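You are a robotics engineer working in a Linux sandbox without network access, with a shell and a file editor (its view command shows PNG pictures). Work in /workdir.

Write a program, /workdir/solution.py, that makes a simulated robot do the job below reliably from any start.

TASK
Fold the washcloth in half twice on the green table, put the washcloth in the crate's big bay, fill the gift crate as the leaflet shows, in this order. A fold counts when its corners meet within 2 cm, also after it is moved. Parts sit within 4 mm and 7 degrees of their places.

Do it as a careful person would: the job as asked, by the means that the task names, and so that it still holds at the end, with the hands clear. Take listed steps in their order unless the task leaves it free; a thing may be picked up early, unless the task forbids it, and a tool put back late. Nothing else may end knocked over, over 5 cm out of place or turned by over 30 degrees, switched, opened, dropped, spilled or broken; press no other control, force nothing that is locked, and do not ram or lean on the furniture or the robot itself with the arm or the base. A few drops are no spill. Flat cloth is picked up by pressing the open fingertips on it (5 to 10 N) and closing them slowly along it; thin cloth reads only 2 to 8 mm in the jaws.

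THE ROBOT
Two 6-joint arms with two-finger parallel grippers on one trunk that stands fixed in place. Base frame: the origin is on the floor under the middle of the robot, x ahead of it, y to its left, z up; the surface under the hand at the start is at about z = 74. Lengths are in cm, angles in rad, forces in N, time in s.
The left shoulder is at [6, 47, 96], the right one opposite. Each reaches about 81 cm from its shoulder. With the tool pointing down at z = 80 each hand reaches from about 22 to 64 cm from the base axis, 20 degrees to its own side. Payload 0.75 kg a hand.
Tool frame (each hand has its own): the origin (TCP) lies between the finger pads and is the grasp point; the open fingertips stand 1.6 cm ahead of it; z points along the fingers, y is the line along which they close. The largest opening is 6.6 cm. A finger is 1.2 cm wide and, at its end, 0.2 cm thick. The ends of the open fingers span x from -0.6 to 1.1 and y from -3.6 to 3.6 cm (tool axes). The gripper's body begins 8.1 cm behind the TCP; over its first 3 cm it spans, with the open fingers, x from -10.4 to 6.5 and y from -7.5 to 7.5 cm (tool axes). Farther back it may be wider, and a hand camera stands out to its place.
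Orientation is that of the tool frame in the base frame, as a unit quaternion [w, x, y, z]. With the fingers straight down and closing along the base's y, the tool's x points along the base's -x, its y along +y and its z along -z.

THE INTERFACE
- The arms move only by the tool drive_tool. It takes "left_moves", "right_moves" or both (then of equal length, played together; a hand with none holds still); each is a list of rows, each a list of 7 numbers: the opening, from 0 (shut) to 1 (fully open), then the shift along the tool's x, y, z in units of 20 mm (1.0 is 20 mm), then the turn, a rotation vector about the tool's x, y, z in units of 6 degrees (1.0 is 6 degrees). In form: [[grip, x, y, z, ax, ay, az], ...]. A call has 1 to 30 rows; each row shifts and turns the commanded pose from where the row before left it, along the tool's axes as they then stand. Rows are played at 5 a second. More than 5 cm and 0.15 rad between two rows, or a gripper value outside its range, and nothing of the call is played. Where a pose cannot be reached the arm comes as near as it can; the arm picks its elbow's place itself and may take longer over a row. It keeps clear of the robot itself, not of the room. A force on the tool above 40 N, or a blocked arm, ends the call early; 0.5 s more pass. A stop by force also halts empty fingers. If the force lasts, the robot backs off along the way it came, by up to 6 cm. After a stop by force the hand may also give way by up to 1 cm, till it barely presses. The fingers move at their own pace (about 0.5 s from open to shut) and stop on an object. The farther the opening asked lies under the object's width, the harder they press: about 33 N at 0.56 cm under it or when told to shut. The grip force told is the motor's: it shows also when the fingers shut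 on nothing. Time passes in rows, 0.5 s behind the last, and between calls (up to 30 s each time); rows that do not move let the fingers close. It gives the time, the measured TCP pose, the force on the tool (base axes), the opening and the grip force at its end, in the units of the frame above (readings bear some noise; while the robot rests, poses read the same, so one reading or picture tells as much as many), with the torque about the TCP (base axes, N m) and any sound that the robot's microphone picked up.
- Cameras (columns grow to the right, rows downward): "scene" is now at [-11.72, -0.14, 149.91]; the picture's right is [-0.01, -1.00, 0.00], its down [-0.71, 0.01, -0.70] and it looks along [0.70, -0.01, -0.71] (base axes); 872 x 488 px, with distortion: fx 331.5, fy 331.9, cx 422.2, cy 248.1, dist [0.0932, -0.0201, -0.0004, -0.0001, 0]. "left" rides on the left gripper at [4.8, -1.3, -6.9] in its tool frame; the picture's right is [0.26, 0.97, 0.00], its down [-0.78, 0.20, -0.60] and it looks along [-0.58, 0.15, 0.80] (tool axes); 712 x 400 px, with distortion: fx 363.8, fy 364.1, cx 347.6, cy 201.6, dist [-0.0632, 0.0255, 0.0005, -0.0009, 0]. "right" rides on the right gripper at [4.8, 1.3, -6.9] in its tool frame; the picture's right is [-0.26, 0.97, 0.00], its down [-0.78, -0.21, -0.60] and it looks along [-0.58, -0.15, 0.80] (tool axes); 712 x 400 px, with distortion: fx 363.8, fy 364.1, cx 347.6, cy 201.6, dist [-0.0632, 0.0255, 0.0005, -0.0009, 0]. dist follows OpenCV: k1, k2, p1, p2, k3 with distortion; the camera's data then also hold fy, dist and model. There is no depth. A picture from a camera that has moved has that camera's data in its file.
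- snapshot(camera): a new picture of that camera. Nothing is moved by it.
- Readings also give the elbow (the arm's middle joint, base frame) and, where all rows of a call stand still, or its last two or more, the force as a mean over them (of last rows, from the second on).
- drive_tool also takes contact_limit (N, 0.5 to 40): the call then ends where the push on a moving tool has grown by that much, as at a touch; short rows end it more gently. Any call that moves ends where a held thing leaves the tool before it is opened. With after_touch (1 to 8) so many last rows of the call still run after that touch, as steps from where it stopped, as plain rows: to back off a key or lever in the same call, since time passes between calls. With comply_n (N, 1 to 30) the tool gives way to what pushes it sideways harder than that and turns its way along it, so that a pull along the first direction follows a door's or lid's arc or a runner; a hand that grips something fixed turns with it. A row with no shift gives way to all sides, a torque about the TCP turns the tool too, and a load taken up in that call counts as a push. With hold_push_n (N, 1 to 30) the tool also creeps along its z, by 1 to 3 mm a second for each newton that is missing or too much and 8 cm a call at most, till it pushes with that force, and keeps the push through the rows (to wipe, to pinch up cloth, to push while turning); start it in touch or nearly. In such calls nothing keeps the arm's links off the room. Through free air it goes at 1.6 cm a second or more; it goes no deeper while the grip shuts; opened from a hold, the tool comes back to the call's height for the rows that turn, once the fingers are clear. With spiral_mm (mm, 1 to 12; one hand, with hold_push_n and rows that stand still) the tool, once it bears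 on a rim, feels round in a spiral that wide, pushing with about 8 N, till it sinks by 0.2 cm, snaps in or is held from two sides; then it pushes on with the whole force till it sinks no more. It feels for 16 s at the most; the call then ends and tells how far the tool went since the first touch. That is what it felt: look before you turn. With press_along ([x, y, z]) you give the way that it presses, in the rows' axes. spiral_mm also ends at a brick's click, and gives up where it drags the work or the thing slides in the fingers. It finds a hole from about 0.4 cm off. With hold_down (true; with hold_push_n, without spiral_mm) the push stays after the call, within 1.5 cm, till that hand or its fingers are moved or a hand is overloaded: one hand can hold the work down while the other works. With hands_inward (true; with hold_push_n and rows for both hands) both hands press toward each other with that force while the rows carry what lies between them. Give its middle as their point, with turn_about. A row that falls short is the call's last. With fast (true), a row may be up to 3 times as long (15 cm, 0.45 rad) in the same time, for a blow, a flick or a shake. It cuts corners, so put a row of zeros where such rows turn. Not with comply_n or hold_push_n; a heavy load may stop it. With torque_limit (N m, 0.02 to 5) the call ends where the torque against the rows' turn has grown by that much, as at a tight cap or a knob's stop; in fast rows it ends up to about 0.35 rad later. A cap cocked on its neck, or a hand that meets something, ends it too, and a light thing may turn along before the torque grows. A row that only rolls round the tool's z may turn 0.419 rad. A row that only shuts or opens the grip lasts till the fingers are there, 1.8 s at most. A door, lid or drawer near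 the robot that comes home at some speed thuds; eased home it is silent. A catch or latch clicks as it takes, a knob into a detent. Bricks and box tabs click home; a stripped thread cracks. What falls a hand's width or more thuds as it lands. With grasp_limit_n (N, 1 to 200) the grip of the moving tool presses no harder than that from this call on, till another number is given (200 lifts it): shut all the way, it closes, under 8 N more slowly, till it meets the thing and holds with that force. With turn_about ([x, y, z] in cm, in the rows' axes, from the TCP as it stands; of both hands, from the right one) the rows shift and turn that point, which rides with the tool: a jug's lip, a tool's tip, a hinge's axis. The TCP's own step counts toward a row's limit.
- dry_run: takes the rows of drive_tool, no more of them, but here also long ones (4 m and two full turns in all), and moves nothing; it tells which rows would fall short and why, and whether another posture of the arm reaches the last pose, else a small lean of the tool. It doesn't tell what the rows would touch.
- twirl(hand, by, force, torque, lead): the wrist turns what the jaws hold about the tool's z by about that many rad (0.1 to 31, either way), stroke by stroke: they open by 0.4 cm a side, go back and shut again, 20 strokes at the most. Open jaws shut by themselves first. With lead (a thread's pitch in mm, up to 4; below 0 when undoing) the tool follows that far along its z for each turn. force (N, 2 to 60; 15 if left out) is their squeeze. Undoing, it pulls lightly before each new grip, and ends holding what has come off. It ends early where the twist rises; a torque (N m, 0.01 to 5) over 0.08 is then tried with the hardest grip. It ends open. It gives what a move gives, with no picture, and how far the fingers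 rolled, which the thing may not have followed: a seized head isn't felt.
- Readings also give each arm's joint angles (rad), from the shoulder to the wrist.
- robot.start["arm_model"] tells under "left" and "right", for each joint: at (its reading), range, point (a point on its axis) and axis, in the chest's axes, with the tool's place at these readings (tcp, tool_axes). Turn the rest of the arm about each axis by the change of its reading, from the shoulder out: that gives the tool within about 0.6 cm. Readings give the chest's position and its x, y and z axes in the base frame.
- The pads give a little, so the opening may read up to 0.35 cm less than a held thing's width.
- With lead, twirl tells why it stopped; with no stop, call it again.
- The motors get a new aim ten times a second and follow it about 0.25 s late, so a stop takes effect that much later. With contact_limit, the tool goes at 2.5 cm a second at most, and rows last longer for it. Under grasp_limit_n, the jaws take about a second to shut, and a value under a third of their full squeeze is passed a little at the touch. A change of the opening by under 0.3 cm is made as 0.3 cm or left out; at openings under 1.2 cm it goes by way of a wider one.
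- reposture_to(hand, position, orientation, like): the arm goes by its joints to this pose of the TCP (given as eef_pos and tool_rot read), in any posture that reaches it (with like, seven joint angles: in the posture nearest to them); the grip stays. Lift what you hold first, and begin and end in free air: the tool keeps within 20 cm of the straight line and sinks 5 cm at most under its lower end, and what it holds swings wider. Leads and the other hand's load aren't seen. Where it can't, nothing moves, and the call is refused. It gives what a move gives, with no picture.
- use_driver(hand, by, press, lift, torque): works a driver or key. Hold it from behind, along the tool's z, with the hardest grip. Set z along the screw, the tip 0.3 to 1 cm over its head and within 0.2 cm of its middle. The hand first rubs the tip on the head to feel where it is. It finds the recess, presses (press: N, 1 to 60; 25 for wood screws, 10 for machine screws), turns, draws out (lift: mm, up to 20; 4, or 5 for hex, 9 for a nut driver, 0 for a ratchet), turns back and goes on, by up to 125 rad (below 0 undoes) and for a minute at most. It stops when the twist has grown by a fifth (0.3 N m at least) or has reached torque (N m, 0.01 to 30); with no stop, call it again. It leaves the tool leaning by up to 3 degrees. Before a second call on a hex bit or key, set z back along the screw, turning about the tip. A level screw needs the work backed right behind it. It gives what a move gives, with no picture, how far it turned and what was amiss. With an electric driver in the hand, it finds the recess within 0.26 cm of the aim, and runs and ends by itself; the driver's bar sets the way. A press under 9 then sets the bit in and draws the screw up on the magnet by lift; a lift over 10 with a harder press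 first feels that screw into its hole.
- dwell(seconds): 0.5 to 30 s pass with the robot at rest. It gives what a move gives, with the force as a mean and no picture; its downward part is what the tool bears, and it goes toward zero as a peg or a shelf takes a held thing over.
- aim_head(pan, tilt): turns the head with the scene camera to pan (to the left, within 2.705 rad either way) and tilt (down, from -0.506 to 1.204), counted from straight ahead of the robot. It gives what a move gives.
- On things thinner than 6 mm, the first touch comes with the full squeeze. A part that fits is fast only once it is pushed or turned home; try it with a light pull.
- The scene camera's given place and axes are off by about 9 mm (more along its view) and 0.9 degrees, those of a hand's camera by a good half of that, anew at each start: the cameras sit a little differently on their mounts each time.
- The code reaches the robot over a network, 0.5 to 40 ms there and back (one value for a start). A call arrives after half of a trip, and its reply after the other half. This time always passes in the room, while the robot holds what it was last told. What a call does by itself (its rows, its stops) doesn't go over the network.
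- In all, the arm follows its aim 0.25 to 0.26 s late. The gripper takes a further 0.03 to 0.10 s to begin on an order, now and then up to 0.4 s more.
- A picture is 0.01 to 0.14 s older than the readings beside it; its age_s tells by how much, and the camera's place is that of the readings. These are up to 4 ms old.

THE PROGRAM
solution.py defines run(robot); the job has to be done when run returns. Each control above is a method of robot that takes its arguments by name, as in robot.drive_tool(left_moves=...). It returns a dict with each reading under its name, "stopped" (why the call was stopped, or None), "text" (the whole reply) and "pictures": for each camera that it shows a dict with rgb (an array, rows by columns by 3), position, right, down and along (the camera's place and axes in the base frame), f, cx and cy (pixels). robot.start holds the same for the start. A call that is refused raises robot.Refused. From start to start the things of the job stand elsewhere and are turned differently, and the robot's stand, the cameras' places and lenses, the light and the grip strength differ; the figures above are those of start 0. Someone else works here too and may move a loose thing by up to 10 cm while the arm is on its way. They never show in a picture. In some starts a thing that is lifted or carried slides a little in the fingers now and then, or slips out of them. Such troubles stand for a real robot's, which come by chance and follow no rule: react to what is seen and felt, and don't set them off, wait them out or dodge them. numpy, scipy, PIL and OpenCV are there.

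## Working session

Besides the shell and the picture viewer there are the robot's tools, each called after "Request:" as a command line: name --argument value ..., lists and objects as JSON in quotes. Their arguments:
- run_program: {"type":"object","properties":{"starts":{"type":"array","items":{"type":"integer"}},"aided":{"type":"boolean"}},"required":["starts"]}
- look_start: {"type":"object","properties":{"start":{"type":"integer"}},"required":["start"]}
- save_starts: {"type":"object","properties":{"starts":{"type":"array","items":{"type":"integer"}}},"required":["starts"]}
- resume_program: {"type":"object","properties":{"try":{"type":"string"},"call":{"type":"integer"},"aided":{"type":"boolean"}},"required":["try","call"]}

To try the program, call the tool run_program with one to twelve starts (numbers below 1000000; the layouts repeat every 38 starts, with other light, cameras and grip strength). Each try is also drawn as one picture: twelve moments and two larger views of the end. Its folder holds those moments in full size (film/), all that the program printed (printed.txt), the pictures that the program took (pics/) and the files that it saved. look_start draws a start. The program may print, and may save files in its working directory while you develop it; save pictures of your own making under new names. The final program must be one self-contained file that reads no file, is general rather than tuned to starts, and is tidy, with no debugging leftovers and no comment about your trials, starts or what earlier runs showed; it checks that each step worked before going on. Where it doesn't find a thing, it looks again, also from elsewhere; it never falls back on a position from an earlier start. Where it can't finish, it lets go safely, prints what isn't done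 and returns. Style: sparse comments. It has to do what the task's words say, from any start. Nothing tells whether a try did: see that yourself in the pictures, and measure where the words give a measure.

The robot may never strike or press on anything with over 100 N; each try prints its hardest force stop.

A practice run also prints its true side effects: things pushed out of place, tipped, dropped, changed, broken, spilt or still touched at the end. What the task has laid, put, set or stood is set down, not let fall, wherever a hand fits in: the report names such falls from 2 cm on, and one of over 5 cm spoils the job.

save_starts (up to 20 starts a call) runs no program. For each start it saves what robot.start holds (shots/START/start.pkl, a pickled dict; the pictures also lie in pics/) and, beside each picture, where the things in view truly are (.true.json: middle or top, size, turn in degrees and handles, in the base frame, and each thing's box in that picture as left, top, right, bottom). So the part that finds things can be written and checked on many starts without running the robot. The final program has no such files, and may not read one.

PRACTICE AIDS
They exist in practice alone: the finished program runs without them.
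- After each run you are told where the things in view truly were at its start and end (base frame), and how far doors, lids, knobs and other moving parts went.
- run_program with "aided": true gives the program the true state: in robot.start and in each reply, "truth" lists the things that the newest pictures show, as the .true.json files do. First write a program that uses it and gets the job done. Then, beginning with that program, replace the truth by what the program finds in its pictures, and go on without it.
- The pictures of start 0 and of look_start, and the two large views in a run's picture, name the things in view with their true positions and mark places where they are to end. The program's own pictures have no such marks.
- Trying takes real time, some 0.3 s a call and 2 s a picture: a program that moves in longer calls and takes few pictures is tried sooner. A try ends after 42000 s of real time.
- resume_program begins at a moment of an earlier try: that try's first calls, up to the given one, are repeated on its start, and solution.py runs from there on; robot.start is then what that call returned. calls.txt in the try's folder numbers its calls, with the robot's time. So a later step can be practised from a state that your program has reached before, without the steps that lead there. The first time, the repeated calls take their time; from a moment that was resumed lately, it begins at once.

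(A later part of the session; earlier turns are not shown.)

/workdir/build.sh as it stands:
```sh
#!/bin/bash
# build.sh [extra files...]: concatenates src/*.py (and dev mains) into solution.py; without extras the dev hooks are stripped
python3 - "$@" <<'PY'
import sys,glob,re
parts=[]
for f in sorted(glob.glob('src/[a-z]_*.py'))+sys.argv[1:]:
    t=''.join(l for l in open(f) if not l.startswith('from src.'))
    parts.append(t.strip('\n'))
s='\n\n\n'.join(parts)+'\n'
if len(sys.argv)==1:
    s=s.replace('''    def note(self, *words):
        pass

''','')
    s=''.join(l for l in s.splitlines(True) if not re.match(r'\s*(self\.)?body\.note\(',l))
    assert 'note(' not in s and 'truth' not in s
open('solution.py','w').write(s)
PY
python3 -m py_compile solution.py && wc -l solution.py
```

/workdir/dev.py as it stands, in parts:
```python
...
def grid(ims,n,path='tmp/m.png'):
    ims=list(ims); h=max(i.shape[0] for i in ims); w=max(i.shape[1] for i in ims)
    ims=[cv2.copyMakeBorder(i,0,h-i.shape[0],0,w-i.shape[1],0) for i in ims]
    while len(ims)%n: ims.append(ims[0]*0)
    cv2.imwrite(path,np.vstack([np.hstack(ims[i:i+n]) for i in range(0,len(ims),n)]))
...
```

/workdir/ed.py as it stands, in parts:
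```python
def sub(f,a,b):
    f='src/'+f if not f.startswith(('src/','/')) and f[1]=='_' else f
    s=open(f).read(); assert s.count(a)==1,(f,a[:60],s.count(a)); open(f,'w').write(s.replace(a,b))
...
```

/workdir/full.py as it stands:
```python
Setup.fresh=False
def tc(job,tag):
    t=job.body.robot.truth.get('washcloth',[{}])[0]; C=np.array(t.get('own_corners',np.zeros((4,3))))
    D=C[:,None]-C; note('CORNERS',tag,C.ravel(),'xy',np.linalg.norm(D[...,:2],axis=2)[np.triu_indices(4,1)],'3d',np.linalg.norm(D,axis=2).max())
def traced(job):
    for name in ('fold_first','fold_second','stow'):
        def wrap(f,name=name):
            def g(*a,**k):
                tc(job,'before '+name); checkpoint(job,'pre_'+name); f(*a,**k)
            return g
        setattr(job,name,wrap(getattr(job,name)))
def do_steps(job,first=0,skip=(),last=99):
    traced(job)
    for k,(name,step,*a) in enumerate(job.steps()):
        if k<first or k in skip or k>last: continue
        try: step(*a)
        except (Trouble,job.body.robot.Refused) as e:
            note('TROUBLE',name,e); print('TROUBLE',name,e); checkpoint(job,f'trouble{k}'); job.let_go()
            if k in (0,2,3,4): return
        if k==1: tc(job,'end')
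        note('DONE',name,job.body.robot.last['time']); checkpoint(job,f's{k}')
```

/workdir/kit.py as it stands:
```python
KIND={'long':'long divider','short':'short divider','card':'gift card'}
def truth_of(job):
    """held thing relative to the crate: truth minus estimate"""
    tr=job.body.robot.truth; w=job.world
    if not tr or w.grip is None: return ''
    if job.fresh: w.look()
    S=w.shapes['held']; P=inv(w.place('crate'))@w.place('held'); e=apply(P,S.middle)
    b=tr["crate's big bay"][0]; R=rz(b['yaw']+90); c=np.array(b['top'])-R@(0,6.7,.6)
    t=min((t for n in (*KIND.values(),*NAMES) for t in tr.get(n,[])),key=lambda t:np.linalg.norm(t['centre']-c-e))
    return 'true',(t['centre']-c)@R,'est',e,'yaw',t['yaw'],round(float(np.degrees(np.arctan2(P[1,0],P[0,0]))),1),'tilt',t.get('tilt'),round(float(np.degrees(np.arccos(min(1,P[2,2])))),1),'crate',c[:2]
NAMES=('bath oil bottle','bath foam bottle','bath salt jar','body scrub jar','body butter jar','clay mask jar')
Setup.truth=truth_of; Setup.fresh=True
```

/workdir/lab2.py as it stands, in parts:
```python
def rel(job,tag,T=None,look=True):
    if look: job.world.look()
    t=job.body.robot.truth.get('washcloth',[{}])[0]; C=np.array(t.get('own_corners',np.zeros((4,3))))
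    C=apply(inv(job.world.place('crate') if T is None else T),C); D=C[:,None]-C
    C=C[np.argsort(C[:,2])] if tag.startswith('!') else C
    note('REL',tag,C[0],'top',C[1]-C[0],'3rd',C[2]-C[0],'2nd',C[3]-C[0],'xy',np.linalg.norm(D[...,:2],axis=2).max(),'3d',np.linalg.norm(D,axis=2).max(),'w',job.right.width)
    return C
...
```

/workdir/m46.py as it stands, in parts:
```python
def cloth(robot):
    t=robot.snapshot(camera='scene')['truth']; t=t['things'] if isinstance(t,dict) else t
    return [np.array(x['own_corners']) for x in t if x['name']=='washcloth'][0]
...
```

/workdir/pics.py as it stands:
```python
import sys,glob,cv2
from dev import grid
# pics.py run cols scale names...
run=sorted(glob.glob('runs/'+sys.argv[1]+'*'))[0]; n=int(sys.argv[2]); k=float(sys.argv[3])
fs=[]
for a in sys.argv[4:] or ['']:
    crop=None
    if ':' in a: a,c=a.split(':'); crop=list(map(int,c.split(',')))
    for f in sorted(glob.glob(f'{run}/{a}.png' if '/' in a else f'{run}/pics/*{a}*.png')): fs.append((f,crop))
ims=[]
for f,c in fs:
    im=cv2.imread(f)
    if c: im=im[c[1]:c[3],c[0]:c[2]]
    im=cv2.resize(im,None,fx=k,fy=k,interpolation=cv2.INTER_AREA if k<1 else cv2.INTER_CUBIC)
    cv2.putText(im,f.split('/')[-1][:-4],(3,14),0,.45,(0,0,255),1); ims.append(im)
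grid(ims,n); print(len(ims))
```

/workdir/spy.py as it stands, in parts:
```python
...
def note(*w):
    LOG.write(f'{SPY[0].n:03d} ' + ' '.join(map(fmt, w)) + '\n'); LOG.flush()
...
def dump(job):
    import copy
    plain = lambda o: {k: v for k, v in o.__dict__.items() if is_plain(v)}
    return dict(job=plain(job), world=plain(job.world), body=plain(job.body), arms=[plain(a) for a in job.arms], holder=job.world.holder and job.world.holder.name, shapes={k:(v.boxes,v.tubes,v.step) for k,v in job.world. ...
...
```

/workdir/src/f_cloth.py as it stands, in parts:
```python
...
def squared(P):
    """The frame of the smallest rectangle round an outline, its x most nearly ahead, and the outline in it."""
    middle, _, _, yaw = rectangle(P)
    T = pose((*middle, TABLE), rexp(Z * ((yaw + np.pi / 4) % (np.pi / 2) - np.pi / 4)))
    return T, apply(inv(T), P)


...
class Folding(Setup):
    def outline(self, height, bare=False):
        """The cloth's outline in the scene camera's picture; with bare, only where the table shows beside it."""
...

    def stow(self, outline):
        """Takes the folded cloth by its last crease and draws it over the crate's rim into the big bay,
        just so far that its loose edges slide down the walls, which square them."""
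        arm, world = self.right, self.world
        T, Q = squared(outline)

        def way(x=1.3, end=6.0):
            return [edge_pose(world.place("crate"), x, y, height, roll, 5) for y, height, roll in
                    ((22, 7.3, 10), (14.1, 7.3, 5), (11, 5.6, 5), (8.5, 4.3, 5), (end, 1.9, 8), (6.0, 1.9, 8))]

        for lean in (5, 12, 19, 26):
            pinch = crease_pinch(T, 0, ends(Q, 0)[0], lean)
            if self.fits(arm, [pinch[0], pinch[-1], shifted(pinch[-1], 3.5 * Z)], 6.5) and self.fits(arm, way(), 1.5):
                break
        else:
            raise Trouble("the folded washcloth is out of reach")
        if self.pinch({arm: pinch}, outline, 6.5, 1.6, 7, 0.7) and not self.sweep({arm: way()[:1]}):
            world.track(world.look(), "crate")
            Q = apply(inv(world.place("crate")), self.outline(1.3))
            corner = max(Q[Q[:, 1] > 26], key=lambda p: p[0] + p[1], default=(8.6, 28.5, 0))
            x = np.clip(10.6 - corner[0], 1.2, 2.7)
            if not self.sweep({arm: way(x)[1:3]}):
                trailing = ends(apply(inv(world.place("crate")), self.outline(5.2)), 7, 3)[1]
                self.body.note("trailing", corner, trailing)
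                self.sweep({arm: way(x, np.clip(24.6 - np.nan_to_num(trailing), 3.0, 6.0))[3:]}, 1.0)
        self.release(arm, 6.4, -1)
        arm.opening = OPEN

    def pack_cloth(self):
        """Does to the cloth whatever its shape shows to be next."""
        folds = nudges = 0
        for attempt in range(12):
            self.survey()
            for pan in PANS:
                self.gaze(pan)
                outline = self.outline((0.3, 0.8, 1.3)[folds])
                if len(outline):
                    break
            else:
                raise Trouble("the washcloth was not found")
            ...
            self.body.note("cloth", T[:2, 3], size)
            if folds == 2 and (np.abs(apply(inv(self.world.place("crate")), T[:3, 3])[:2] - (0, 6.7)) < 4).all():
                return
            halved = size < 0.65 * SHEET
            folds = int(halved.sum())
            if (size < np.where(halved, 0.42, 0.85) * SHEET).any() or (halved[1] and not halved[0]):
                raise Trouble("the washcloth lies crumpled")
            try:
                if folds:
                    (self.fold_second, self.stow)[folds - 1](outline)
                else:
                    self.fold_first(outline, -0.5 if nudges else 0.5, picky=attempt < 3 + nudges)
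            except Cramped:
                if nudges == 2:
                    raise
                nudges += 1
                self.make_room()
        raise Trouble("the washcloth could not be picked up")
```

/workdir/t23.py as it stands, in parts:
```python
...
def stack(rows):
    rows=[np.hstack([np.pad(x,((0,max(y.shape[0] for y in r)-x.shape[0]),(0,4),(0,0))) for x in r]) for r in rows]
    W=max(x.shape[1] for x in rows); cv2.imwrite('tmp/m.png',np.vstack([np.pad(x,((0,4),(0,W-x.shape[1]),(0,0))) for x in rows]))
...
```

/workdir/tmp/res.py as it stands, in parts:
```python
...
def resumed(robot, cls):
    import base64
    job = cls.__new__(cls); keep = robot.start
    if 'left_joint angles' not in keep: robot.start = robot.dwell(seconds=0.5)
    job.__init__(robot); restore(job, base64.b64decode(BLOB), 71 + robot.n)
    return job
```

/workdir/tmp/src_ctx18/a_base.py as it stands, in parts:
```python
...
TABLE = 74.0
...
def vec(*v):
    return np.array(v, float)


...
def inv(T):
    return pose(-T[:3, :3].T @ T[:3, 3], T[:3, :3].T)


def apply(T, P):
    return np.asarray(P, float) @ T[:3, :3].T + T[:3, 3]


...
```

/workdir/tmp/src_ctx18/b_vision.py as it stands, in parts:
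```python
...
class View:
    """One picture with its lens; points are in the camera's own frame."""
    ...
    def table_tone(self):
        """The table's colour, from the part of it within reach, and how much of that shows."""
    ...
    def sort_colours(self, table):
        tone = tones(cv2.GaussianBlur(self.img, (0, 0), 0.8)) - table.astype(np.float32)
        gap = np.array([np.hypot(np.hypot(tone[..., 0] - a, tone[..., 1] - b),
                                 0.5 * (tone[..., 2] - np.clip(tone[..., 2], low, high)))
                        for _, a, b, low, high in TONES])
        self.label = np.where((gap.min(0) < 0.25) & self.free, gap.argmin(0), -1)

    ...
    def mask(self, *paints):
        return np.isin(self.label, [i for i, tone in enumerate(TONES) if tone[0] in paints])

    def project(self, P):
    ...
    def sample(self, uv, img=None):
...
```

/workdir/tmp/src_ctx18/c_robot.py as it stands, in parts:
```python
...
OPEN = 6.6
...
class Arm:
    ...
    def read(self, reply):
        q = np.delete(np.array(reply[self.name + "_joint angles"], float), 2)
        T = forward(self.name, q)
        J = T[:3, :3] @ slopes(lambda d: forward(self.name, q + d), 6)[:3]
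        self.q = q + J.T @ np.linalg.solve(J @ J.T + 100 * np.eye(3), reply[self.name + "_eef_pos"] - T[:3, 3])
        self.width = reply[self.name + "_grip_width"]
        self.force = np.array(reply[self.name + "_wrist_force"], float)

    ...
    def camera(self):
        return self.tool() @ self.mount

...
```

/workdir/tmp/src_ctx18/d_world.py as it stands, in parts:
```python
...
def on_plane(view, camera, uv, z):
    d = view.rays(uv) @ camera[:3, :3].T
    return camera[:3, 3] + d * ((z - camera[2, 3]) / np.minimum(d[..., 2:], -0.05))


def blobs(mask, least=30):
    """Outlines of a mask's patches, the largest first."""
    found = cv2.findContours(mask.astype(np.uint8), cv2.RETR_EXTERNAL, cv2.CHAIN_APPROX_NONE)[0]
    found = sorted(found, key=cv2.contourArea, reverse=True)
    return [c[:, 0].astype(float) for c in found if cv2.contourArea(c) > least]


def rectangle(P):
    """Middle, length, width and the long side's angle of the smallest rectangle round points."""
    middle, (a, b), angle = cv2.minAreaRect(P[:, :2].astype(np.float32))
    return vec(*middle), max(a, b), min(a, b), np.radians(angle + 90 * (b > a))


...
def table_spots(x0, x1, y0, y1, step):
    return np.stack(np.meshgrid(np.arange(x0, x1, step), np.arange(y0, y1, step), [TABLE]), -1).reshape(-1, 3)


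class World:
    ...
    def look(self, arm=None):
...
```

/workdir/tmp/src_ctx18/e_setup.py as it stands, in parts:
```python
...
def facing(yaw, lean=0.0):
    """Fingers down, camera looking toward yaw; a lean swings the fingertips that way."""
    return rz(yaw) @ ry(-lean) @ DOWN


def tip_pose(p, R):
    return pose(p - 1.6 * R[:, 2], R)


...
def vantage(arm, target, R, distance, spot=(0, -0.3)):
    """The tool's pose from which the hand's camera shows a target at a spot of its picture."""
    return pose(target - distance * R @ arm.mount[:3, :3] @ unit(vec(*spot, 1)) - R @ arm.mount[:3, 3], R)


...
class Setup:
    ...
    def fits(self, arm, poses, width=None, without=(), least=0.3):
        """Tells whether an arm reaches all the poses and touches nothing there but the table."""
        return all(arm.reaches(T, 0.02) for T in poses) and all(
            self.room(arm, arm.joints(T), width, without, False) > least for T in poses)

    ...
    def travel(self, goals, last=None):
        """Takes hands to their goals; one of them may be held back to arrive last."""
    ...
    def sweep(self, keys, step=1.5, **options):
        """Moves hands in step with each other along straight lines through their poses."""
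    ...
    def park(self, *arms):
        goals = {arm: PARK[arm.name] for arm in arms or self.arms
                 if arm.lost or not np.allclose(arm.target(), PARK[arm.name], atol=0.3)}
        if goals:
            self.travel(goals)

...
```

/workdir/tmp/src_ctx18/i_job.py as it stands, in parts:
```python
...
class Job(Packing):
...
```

```bash
cd /workdir && cat > t74.py <<'EOF'
import cv2,numpy as np,glob,sys,json,pickle
from dev import grid
from src.f_cloth import *
def load(f):
    j=json.load(open(f[:-3]+'json')); j['rgb']=cv2.imread(f)[...,::-1]
    v=View(j); v.sort_colours(v.table_tone()[0]); return v
if __name__=='__main__':
    out=[]
    for d in sorted(glob.glob('runs/*')):
        if d[5:8]<sys.argv[1] or d[5:8] in ('098','099','100','101','105','106','107','108','109','110','111','112','113'): continue
        fs=sorted(glob.glob(d+'/pics/*scene.png'))[6:40]; got=None
        for f in fs:
            v=load(f); m=cv2.morphologyEx(v.mask('cloth').astype(np.uint8),cv2.MORPH_OPEN,np.ones((3,3))); b=blobs(m,300)
            if not b: continue
            mid,L,W,_=rectangle(on_plane(v,v.told,b[0],TABLE+1.3))
            dark=v.mask('black')[int(b[0][:,1].min())-4:int(b[0][:,1].max())+4,int(b[0][:,0].min())-4:int(b[0][:,0].max())+4].mean()
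            if 13<W<L<19.5 and dark<.03 and mid[1]>-12: got=f; break
        if got: out.append(got)
    pickle.dump(out,open('tmp/packets.pkl','wb')); print(len(out))
EOF
python3 t74.py 085; python3 - <<'EOF'
import pickle,cv2,numpy as np
from t74 import *
fs=pickle.load(open('tmp/packets.pkl','rb')); ims=[]
for f in fs:
    v=load(f); m=cv2.morphologyEx(v.mask('cloth').astype(np.uint8),cv2.MORPH_OPEN,np.ones((3,3))); b=blobs(m,300)[0]; cu,cv=((b.min(0)+b.max(0))/2).astype(int)
    c=cv2.resize(v.rgb[cv-32:cv+32,cu-44:cu+44,::-1],None,fx=2,fy=2,interpolation=cv2.INTER_CUBIC); cv2.putText(c,f[5:].split('/')[0].replace('start',''),(3,12),0,.4,(0,0,255),1); ims.append(c)
grid(ims,9)
EOF
```

```text
67
```

View /workdir/tmp/m.png

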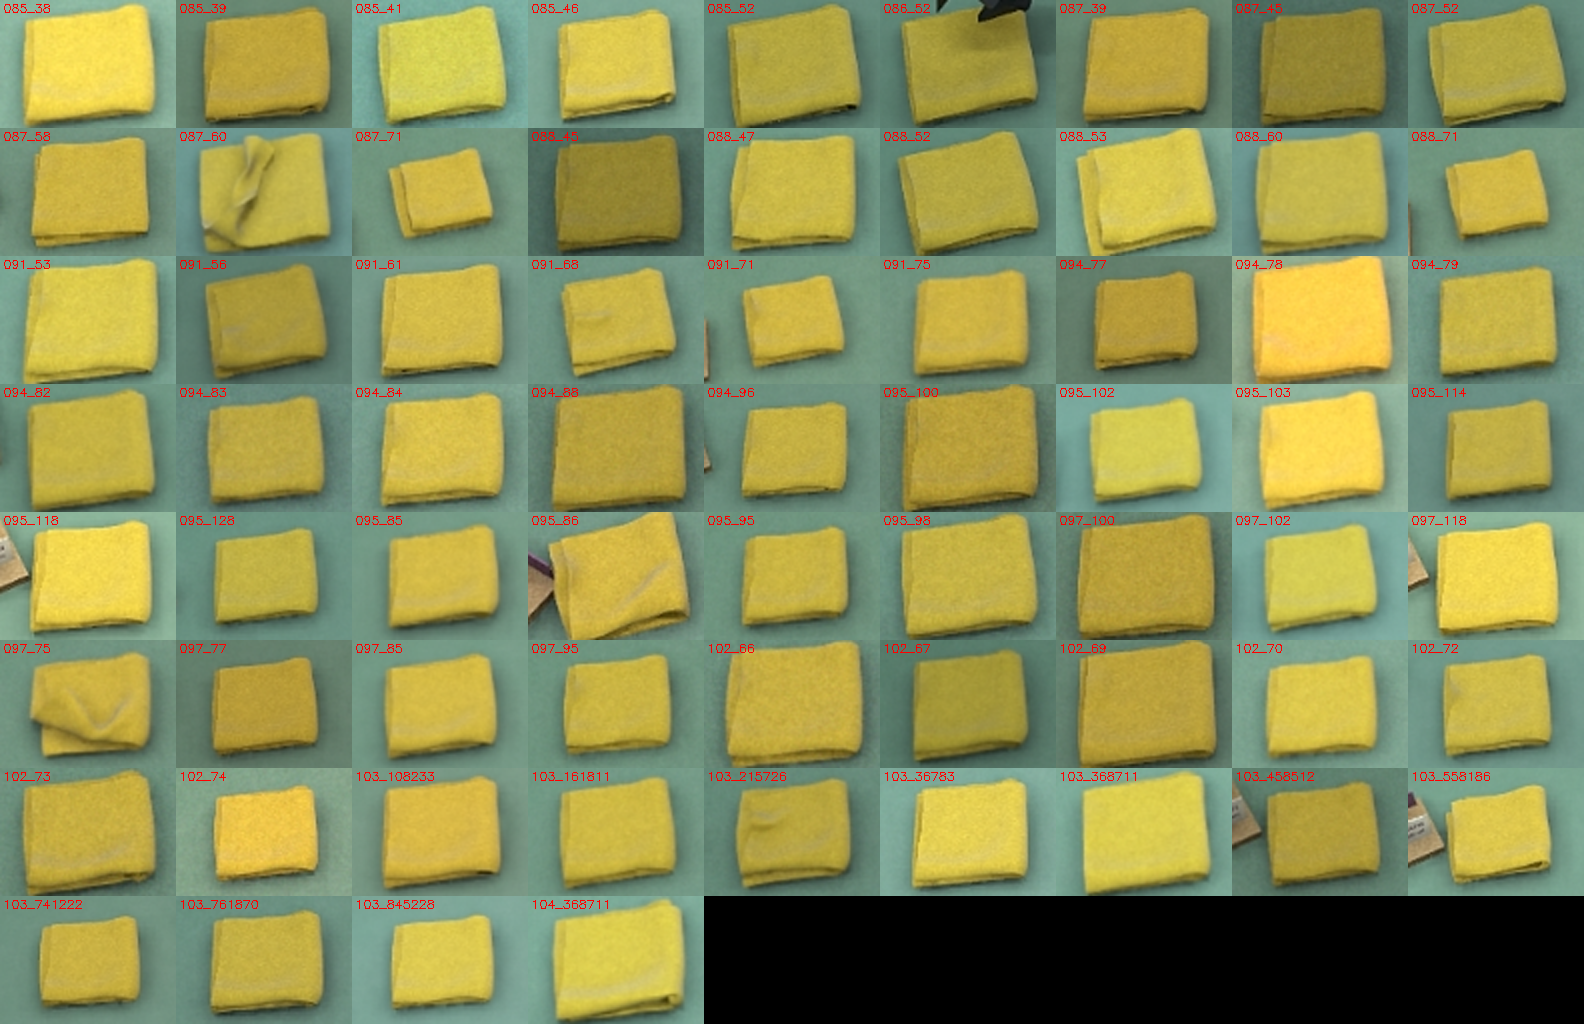

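```bash
cd /workdir && python3 - <<'EOF'
import pickle,cv2,numpy as np
from t74 import *
fs=pickle.load(open('tmp/packets.pkl','rb')); R=[]
for f in fs:
    v=load(f); m=cv2.morphologyEx(v.mask('cloth').astype(np.uint8),cv2.MORPH_OPEN,np.ones((3,3))); b=blobs(m,300)[0]
    T,Q=squared(on_plane(v,v.told,b,TABLE+1.3))
    g=np.stack(np.meshgrid(np.arange(-4,5.6,.25),np.arange(-5,4.6,.25),[2.2]),-1)[:,:,0]
    log=np.log(v.sample(v.project(apply(inv(v.told)@T,g)),cv2.GaussianBlur(v.img.mean(-1),(0,0),1))+2)
    R.append((round(float(np.median(log)-log.min()),3),round(float((cv2.blur(log,(9,9))-log).max()),3),f[5:].split('/')[0]))
for r in sorted(R)[::-1][:12]: print(r)
print(np.median([r[:2] for r in R],0))
EOF
grep -E "CHECKPOINT|CORNERS" runs/087_start60/log.txt | cut -c1-200
```

```text
(1.516, 0.796, '086_start52')
(0.588, 0.314, '087_start60')
(0.32, 0.138, '097_start75')
(0.21, 0.08, '103_start215726')
(0.094, 0.041, '091_start68')
(0.084, 0.04, '095_start86')
(0.056, 0.033, '085_start52')
(0.055, 0.024, '088_start53')
(0.055, 0.023, '103_start458512')
(0.05, 0.029, '102_start66')
(0.047, 0.026, '087_start45')
(0.046, 0.026, '087_start39')
[0.04 0.02]
019 CHECKPOINT s0 call 19
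023 CORNERS before fold_first [ 34.2  10.8  74.3  34.6 -18.6  74.3  63.9 -17.9  74.4  64.   11.   74.3] xy [29.4  41.3  29.8  29.31 41.72 28.9 ] 3d 41.72
023 CHECKPOINT pre_fold_first call 23
042 CORNERS before fold_second [ 46.   11.   74.4  45.3 -18.7  74.4  46.  -16.6  74.9  45.2  12.9  74.7] xy [29.71 27.6   2.06  2.21 31.6  29.51] 3d 31.60
042 CHECKPOINT pre_fold_second call 42
061 CORNERS before stow [46.1 10.7 74.3 43.3  3.2 77.5 45.4 12.6 75.3 45.3 12.7 74.6] xy [8.01 2.02 2.15 9.63 9.71 0.14] 3d 10.13
061 CHECKPOINT pre_stow call 61
080 CORNERS end [ 46.6 -24.8  74.9  46.7 -24.   76.6  47.2 -23.9  76.   47.  -23.9  75.4] xy [0.81 1.08 0.98 0.51 0.32 0.2 ] 3d 1.88
080 CHECKPOINT s1 call 80
```

```bash
cd /workdir && cat > lab4.py <<'EOF'
def peek(job,T,Q):
    at=apply(T,vec(0,Q[:,1].max()-2,1.2)); job.left.opening=OPEN
    U=vantage(job.left,at,facing(-90,10),24,(0,-.25)); job.travel({job.left:U}); job.world.look(job.left); job.park()
def brush(job,T,keys,opening):
    body=job.body
    arm,way=next((arm,way) for lean in (0,10,20,30) for arm in (job.right,job.left) for way in [[T@tip_pose(vec(*p),facing(-90*arm.side,lean)) for p in keys]] if job.fits(arm,way,opening))
    arm.opening=opening; job.travel({arm:way[0]}); note(arm.name)
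    for U,p in zip(way[1:],keys[1:]):
        job.sweep({arm:[U]},1.0); rel(job,str(p),T)
    job.park(); rel(job,'up',T)
EOF
cat > m49.py <<'EOF'
@guarded
def run(robot):
    job=resumed(robot,Job); w=job.world
    T,Q=squared(job.outline(1.3)); rel(job,'start',T,False); note(Q.min(0),Q.max(0))
    brush(job,T,[(0,-5,8),(0,-5,3.0),(-1,0,2.6),(-2.5,4,2.5),(-3.5,9,2.5),(-3.5,9,7)],4)
    peek(job,T,Q)
EOF
./build.sh spy.py tmp/res.py kit.py full.py lab2.py lab4.py m49.py
```

```text
2566 solution.py
```

Request:
resume_program --try "097_start75" --call 71 --aided true

```text
start 75: the program ran to its end; ended at 128 s after 17 calls; force stops 0; side effects: none; picture: runs/114_start75/film.png
truly, at the start (base frame, cm): washcloth middle [50.8, 3.9, 74.4], its own corners [[36.1, 18.9, 74.3], [35.7, -10.5, 74.3], [64.9, -10.8, 74.4], [65.9, 18.2, 74.3]], 98% lying open; green table top [65.5, -3.0, 74.0], turned -90.0 degrees; crate's big bay top [38.3, -23.3, 74.6], turned -90.0 degrees; long divider middle [46.0, 37.0, 76.5], turned -95.0 degrees; short divider middle [41.8, 40.6, 76.5], turned -95.0 degrees; short divider middle [37.3, 41.0, 76.5], turned -95.0 degrees; gift card middle [38.7, 30.4, 77.2], turned -95.0 degrees; bath oil bottle middle [53.9, -50.1, 78.9], turned -19.0 degrees; bath foam bottle middle [67.9, -11.6, 78.9], turned 15.0 degrees; bath salt jar middle [69.6, -43.3, 77.7], turned -5.0 degrees; body scrub jar middle [55.7, -19.5, 77.7], turned -147.0 degrees; body butter jar middle [62.9, -34.1, 77.2], turned 149.0 degrees; clay mask jar middle [65.0, -23.5, 77.2], turned 123.0 degrees; gift crate middle [38.0, -30.0, 76.6], turned -90.0 degrees; divider rack middle [41.5, 37.4, 74.7], turned -95.0 degrees
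truly, at the end (base frame, cm): washcloth middle [38.4, 7.6, 75.3], its own corners [[45.5, 12.8, 74.3], [44.3, 14.0, 76.1], [46.0, 15.6, 74.8], [46.3, 14.0, 74.7]], 27% lying open; green table top [65.5, -3.0, 74.0], turned -90.0 degrees; crate's big bay top [38.3, -23.3, 74.6], turned -90.0 degrees; long divider middle [46.0, 37.0, 76.5], turned -95.0 degrees; short divider middle [41.8, 40.6, 76.5], turned -95.0 degrees; short divider middle [37.3, 41.0, 76.5], turned -95.0 degrees; gift card middle [38.7, 30.4, 77.2], turned -95.0 degrees; bath oil bottle middle [53.9, -50.1, 78.9], turned -19.0 degrees; bath foam bottle middle [67.9, -11.6, 78.9], turned 15.0 degrees; bath salt jar middle [69.6, -43.3, 77.7], turned -5.0 degrees; body scrub jar middle [55.7, -19.5, 77.7], turned -147.0 degrees; body butter jar middle [62.9, -34.1, 77.2], turned 149.0 degrees; clay mask jar middle [65.0, -23.5, 77.2], turned 123.0 degrees; divider rack middle [41.5, 37.4, 74.7], turned -95.0 degrees; gift crate middle [38.0, -30.0, 76.6], turned -90.0 degrees
```

```bash
cd /workdir && cut -c1-200 runs/114_*/log.txt; python3 pics.py 114 2 0.7 $(ls runs/114_*/pics | grep left.png | tail -1 | cut -d. -f1)
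```

```text
072 REL start [6.23 5.24 0.3 ] top [-1.49  1.21  2.  ] 3rd [0.42 2.7  0.5 ] 2nd [0.81 1.09 0.4 ] xy 2.73 3d 2.85 w 5.04
072 [-8.07 -8.17  1.3 ] [8.07 8.17 1.3 ]
073 left
075 REL (0, -5, 3.0) [6.23 5.24 0.3 ] top [-1.49  1.21  2.  ] 3rd [0.42 2.7  0.5 ] 2nd [0.81 1.09 0.4 ] xy 2.73 3d 2.85 w 5.04
077 REL (-1, 0, 2.6) [6.43 5.24 0.3 ] top [-1.49  1.31  2.  ] 3rd [0.52 2.8  0.5 ] 2nd [0.81 1.19 0.4 ] xy 2.84 3d 2.92 w 5.04
079 REL (-2.5, 4, 2.5) [6.43 5.24 0.3 ] top [-1.19  1.21  1.8 ] 3rd [0.52 2.8  0.5 ] 2nd [0.81 1.19 0.4 ] xy 2.84 3d 2.89 w 5.04
081 REL (-3.5, 9, 2.5) [6.43 5.24 0.3 ] top [-1.19  1.21  1.8 ] 3rd [0.52 2.8  0.5 ] 2nd [0.81 1.19 0.4 ] xy 2.84 3d 2.89 w 5.04
083 REL (-3.5, 9, 7) [6.43 5.24 0.3 ] top [-1.19  1.21  1.8 ] 3rd [0.52 2.8  0.5 ] 2nd [0.81 1.19 0.4 ] xy 2.84 3d 2.89 w 5.04
085 REL up [6.43 5.24 0.3 ] top [-1.19  1.21  1.8 ] 3rd [0.52 2.8  0.5 ] 2nd [0.81 1.19 0.4 ] xy 2.84 3d 2.89 w 5.04
1
```

View /workdir/tmp/m.png

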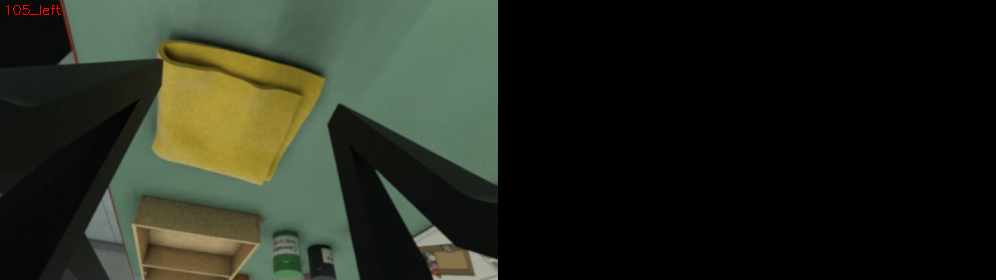

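```bash
cd /workdir; python3 - <<'EOF'
import glob,re,numpy as np
np.set_printoptions(precision=2,suppress=True,linewidth=200)
for f in sorted(glob.glob('runs/097*/log.txt')+glob.glob('runs/102*/log.txt')+glob.glob('runs/104*/log.txt')):
    t=open(f).read(); a=t.index('before fold_second'); b=t.index('before stow'); s=t[a:b]
    g=lambda k:[np.array(m.split(),float).reshape(4,3) for m in re.findall(r'CORNERS '+k+r' \[([^\]]*)\]',t)]
    C0=g('before fold_first')[0][:,:2]; d=C0-C0.mean(0); o=[np.argmax(d@k) for k in ((-1,1),(1,1),(1,-1),(-1,-1))]
    C=g('before fold_second')[-1][o,:2]; y=(C[0]+C[1]-C[2]-C[3]); y/=np.linalg.norm(y); R=np.array([(y[1],-y[0]),y])
    C=g('before stow')[-1][o]; D=[R@(c-C[0])[:2] for c in C[1:]]
    print(f[5:18],'d3 %.1f dtop %.1f'%(D[1][1]-D[0][1],D[2][1]),re.findall(r'pinch None \(\(\[([^\]]*)\] ([\d.]+)',s),re.findall(r'lifted None \(([\d.]+)',s),re.findall(r'crease high ([-\d.na]+)',s),re.findall(r'tip low \[[^\]]*\] [-\d.]+ ([-\d.]+)',s),re.findall(r'tip top \[[^\]]*\] ([-\d.]+)',s),len(re.findall('pull 0.80',s)))
EOF
```

```text
097_start100/ d3 0.3 dtop 0.0 [('-0.69  0.06 -0.22', '0.71')] ['0.61'] ['-0.62', '-0.39'] [] ['-0.17'] 1
097_start102/ d3 -0.2 dtop -0.3 [('-0.34  0.02  0.03', '0.73')] ['0.63'] ['-0.37'] [] ['-0.06'] 2
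097_start118/ d3 0.2 dtop 0.0 [('-0.75 -0.08 -0.22', '0.71')] ['0.61'] ['-0.54', '-0.34'] [] ['-0.15'] 1
097_start75/l d3 1.6 dtop 1.2 [('-0.62  0.36  0.06', '0.63')] ['0.60'] ['-0.70', '-0.53', '-0.24'] [] ['-0.11'] 1
097_start77/l d3 -0.0 dtop 0.3 [('-0.66  0.5   0.01', '0.72')] ['0.60'] ['-0.24'] [] ['-0.19'] 2
097_start85/l d3 0.1 dtop 0.3 [('-0.91  0.37  0.12', '0.64')] ['0.64'] ['-0.39'] [] ['-0.14'] 2
097_start95/l d3 0.1 dtop 0.0 [('-0.68  0.45 -0.09', '0.67')] ['0.59'] ['-0.54', '-0.39'] [] ['-0.14'] 1
102_start66/l d3 0.1 dtop -0.1 [('-0.49  0.09 -0.04', '0.73')] ['0.59'] ['-0.52', '-0.38'] ['0.80'] ['-0.28'] 2
102_start67/l d3 -0.3 dtop -0.2 [('-0.47  0.28 -0.03', '0.81')] ['0.67'] ['-0.75', '-0.28'] ['0.61'] ['-0.09'] 2
102_start69/l d3 -0.8 dtop 0.3 [('-0.52  0.55  0.09', '0.87')] ['0.84'] ['0.23'] [] [] 0
102_start70/l d3 0.1 dtop -0.2 [('-0.56 -0.03 -0.03', '0.79')] ['0.65'] ['-0.46'] ['0.80'] ['-0.02'] 2
102_start72/l d3 -0.3 dtop 0.1 [('-0.52  0.46 -0.12', '0.61')] ['0.61'] ['-0.22'] ['0.80'] ['-0.13'] 2
102_start73/l d3 0.1 dtop 0.0 [('-0.73  0.39 -0.06', '0.66')] ['0.62'] ['-0.44'] ['0.80'] ['-0.37'] 1
102_start74/l d3 0.4 dtop 0.5 [('-0.67 -0.07  0.  ', '0.76')] ['0.61'] ['-0.83', '-0.39'] ['0.80'] ['-0.50'] 1
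104_start3687 d3 1.1 dtop 0.7 [('-0.6   0.01  0.03', '0.63')] ['0.60'] ['-0.59', '-0.54'] ['0.80'] ['-0.24'] 1
```

```bash
cd /workdir && for r in 104_start368711 102_start74; do sed -n '/before fold_second/,/before stow/p' runs/$r/log.txt | grep -vE "observe|jar|fit |wide|CHECK" | cut -c1-190; done; sed -n '/before fold_second/,/before stow/p' runs/097_start75/log.txt | grep -E "LO|drawn|pull" | cut -c1-190;  sed -n '/before fold_second/,/before stow/p' runs/097_start100/log.txt | grep -E "LO|drawn|pull" | cut -c1-190
```

```text
042 CORNERS before fold_second [ 44.7  16.1  74.3  44.8 -13.5  74.4  45.9 -12.4  74.7  45.8  17.3  74.8] xy [29.6  28.53  1.63  1.56 30.82 29.7 ] 3d 30.82
049 pinch None (([-0.6   0.01  0.03] 0.63))
051 lifted None (0.60)
053 drawn [-0.13  2.83  0.    0.    0.   -0.02] 1.07 -15.44 0.06 0.22
055 crease high -0.59 15.10
055 pull 0.44 0 0
057 crease high -0.54
057 pull 0.40 -2 0
058 pull 0.80 0 0
060 tip low [1.58 9.85 2.68] 15.40 0.80
060 pull -0.10 2 0
061 tip high [1.42 9.7  4.1 ] 0.48
061 pull 0.48 0 0
062 tip high [ 1.44 10.24  4.64] -0.24
062 tip top [ 1.44 10.24  4.64] -0.24
062 pull 0.50 -2 4
067 cloth [39.5   8.84] [16.44 16.05]
067 CORNERS before stow [44.9 14.7 74.3 44.9 15.4 76.  45.4 16.9 75.3 46.  15.8 74.8] xy [0.7  2.26 1.56 1.58 1.17 1.25] 3d 2.47
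042 CORNERS before fold_second [44.6 20.8 74.3 44.1 -8.9 74.4 44.9 -7.7 74.9 45.5 22.  74.8] xy [29.7  28.5   1.5   1.44 30.93 29.71] 3d 30.93
048 pinch None (([-0.67 -0.07  0.  ] 0.76))
050 lifted None (0.61)
052 drawn [ 0.09  2.43  0.    0.    0.   -0.06] 1.18 -15.45 0.05 0.22
054 crease high -0.83 15.19
054 pull 0.56 0 0
056 crease high -0.39
056 pull 0.40 -2 0
057 pull 0.80 0 0
059 tip low [1.67 9.87 2.64] 15.41 0.80
059 pull -0.10 2 0
060 tip high [1.53 9.59 3.89] 0.67
060 pull 0.67 0 0
061 tip high [ 1.62 10.48  4.73] -0.50
061 tip top [ 1.62 10.48  4.73] -0.50
061 pull 0.50 -2 0
066 cloth [39.79  6.74] [16.28 15.78]
066 CORNERS before stow [45.5 12.8 74.3 45.5 13.3 76.2 46.2 14.3 75.3 46.4 13.9 74.7] xy [0.5  1.66 1.42 1.22 1.08 0.45] 3d 1.96
054 drawn [-0.    2.07  0.    0.    0.   -0.05] 1.14 -15.49 0.02 0.36
056 LO tip [1.73 8.2  4.67] crease -0.70 left 15.21 true [14.19 15.32] [5.71 6.68 7.8 ] [2.43 6.07 5.  ]
056 pull 0.70 0 0
058 LO tip [1.73 8.83 4.69] crease -0.53 left 15.21 true [14.19 15.32] [5.68 7.38 7.9 ] [2.41 6.67 5.  ]
058 pull 0.53 0 0
060 LO tip [1.68 9.43 4.61] crease -0.24 left 15.22 true [14.19 15.32] [5.66 7.98 7.8 ] [2.39 7.27 4.9 ]
060 pull 0.40 -2 0
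061 pull 0.80 0 0
063 LO tip [ 1.75 10.62  2.71] crease 0.22 left 15.58 true [14.59 15.82] [5.61 9.48 6.2 ] [2.34 8.46 3.3 ]
063 pull -0.10 2 0
064 pull 0.35 0 0
065 pull 0.50 -2 0
067 LO tip [ 1.7  11.44  2.75] crease 1.10 left 15.59 true [14.59 15.72] [ 5.58 10.28  6.2 ] [2.41 9.37 3.3 ]
052 drawn [-0.08  2.41  0.    0.    0.   -0.05] 1.15 -15.38 0.01 0.37
054 LO tip [1.7  7.94 4.73] crease -0.62 left 15.16 true [14.22 15.36] [6.32 7.64 7.6 ] [3.81 5.52 3.1 ]
054 pull 0.62 0 0
056 LO tip [1.75 8.62 4.65] crease -0.39 left 15.17 true [14.22 15.36] [6.28 8.44 7.6 ] [3.88 6.32 3.1 ]
056 pull 0.40 -2 0
057 pull 0.80 0 0
059 LO tip [1.83 9.88 2.74] crease -0.08 left 15.43 true [14.72 15.85] [ 6.19 10.24  5.7 ] [4.44 7.05 2.5 ]
059 pull -0.10 2 0
060 pull 0.40 0 0
061 pull 0.50 -2 0
063 LO tip [ 1.77 10.72  2.77] crease 0.24 left 15.42 true [14.72 15.85] [ 6.05 11.13  5.8 ] [4.3  7.95 2.5 ]
```

```bash
cd /workdir && cat > tmp/e.py <<'EOF'
from ed import *
sub('f_cloth.py','''    def stow(self, outline):
''','''    def rumpled(self, T):
        """Tells whether shadows on the folded cloth show a hem or corner that has stayed turned over."""
        view = self.world.look()
        P = table_spots(-4, 5.6, -5, 4.6, 0.25) * (1, 1, 0) + 2.2 * Z
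        light = view.sample(view.project(apply(inv(self.world.camera(view)) @ T, P)),
                            cv2.GaussianBlur(view.img.mean(-1), (0, 0), 1))
        self.body.note("rumpled", light.min() / np.median(light))
        return light.min() < 0.85 * np.median(light)

    def brush(self, T):
        """Turns it back with fingertips that pass just over the cloth."""
        keys = (0.5, -5, 8), (0.5, -5, 3), (0, 0, 2.6), (-1.5, 4, 2.5), (-2.5, 9, 2.5), (-2.5, 9, 7)
        for lean, arm in product((0, 10, 20, 30), self.arms):
            way = [T @ tip_pose(vec(*p), facing(-90 * arm.side, lean)) for p in keys]
            if self.fits(arm, way, 5):
                arm.opening = 5
                self.travel({arm: way[0]})
                self.sweep({arm: way[1:]}, 1.0)
                return

    def stow(self, outline):
''')
sub('f_cloth.py','''        folds = nudges = 0
''','''        folds = nudges = brushings = 0
''')
sub('f_cloth.py','''                if folds:
                    (self.fold_second, self.stow)[folds - 1](outline)
''','''                if folds == 2 and brushings < 2 and self.rumpled(T):
                    brushings += 1
                    self.brush(T)
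                elif folds:
                    (self.fold_second, self.stow)[folds - 1](outline)
''')
sub('f_cloth.py','''        for attempt in range(12):''','''        for attempt in range(14):''')
EOF
python3 -c "exec(open('tmp/e.py').read())"; ./res.sh 087_start60 pre_stow; cat > m49.py <<'EOF'
@guarded
def run(robot):
    job=resumed(robot,Job); w=job.world
    T,Q=squared(job.outline(1.3)); rel(job,'start',T,False)
    note(job.rumpled(T)); job.brush(T); job.park(); rel(job,'brushed',T); note(job.rumpled(T))
EOF
./build.sh spy.py tmp/res.py kit.py full.py lab2.py m49.py
```

```text
resume runs/087_start60 call 61
2576 solution.py
```

Request:
resume_program --try "087_start60" --call 61 --aided true

```text
start 60: the program ran to its end; ended at 121 s after 7 calls; force stops 0; side effects: none; picture: runs/115_start60/film.png
truly, at the start (base frame, cm): washcloth middle [49.3, -3.7, 74.4], its own corners [[34.2, 10.8, 74.3], [34.6, -18.6, 74.3], [63.9, -17.9, 74.4], [64.0, 11.0, 74.3]], 99% lying open; green table top [65.5, -13.0, 74.0], turned -90.0 degrees; crate's big bay top [38.3, -33.3, 74.6], turned -90.0 degrees; long divider middle [36.4, 27.9, 76.5], turned -101.0 degrees; short divider middle [32.6, 31.8, 76.5], turned -101.0 degrees; short divider middle [28.2, 32.7, 76.5], turned -101.0 degrees; gift card middle [28.5, 22.0, 77.2], turned -101.0 degrees; bath oil bottle middle [59.9, -41.3, 78.9], turned 122.0 degrees; bath foam bottle middle [54.7, -24.3, 78.9], turned -126.0 degrees; bath salt jar middle [61.3, -50.5, 77.7], turned 163.0 degrees; body scrub jar middle [72.2, -50.0, 77.7], turned 180.0 degrees; body butter jar middle [62.5, -30.7, 77.2], turned 4.0 degrees; clay mask jar middle [73.9, -35.3, 77.2], turned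 -101.0 degrees; divider rack middle [32.0, 28.7, 74.7], turned -101.0 degrees
truly, at the end (base frame, cm): washcloth middle [38.7, 4.9, 75.2], its own corners [[46.1, 10.7, 74.4], [44.8, 12.6, 76.3], [45.4, 12.6, 75.3], [45.3, 12.7, 74.6]], 27% lying open; green table top [65.5, -13.0, 74.0], turned -90.0 degrees; crate's big bay top [38.3, -33.3, 74.6], turned -90.0 degrees; long divider middle [36.4, 27.9, 76.5], turned -101.0 degrees; short divider middle [32.6, 31.8, 76.5], turned -101.0 degrees; short divider middle [28.2, 32.7, 76.5], turned -101.0 degrees; gift card middle [28.5, 22.0, 77.2], turned -101.0 degrees; bath oil bottle middle [59.9, -41.3, 78.9], turned 122.0 degrees; bath foam bottle middle [54.7, -24.3, 78.9], turned -126.0 degrees; bath salt jar middle [61.3, -50.5, 77.7], turned 163.0 degrees; body scrub jar middle [72.2, -50.0, 77.7], turned 180.0 degrees; body butter jar middle [62.5, -30.7, 77.2], turned 4.0 degrees; clay mask jar middle [73.9, -35.3, 77.2], turned -101.0 degrees; gift crate middle [38.0, -40.0, 76.6], turned -90.0 degrees; divider rack middle [32.0, 28.7, 74.7], turned -101.0 degrees
```

```bash
cd /workdir && cut -c1-200 runs/115_*/log.txt
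```

```text
062 REL start [7.52 5.42 0.3 ] top [-2.93 -7.45  3.2 ] 3rd [-0.67  1.91  1.  ] 2nd [-0.76  2.01  0.3 ] xy 9.71 3d 10.13 w 5.02
063 rumpled 0.56
063 True
067 REL brushed [7.52 5.42 0.4 ] top [-1.27  1.92  1.9 ] 3rd [-0.67  1.91  0.9 ] 2nd [-0.76  2.01  0.2 ] xy 2.30 3d 2.98 w 5.02
068 rumpled 0.97
068 False
```

```bash
cd /workdir; cat > m50.py <<'EOF'
@guarded
def run(robot):
    job=Job(robot); he=job.held_evenly; n=[0]
    def held(T,p):
        ok=he(T,p); n[0]+=1
        return ok and n[0]>1
    job.held_evenly=held
    do_steps(job,last=1)
EOF
./build.sh spy.py kit.py full.py lab2.py m50.py; python3 -c "
import numpy as np; s=np.random.default_rng(18).integers(1000,999999,40); print(s.tolist(), (s%38).tolist())"
```

```text
2570 solution.py
[893704, 399906, 214003, 717696, 868645, 281542, 366825, 83642, 961644, 969800, 695377, 564362, 567290, 644675, 739623, 577294, 785135, 475885, 362507, 123279, 806366, 314282, 666885, 736471, 691955, 907480, 694875, 888712, 745533, 948371, 481883, 26378, 616717, 738299, 149603, 672926, 763989, 625561, 225950, 637985] [20, 32, 25, 28, 3, 0, 11, 4, 16, 2, 15, 24, 26, 5, 29, 36, 17, 11, 25, 7, 6, 22, 23, 31, 13, 2, 7, 6, 11, 5, 5, 6, 15, 35, 35, 22, 37, 5, 2, 3]
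```

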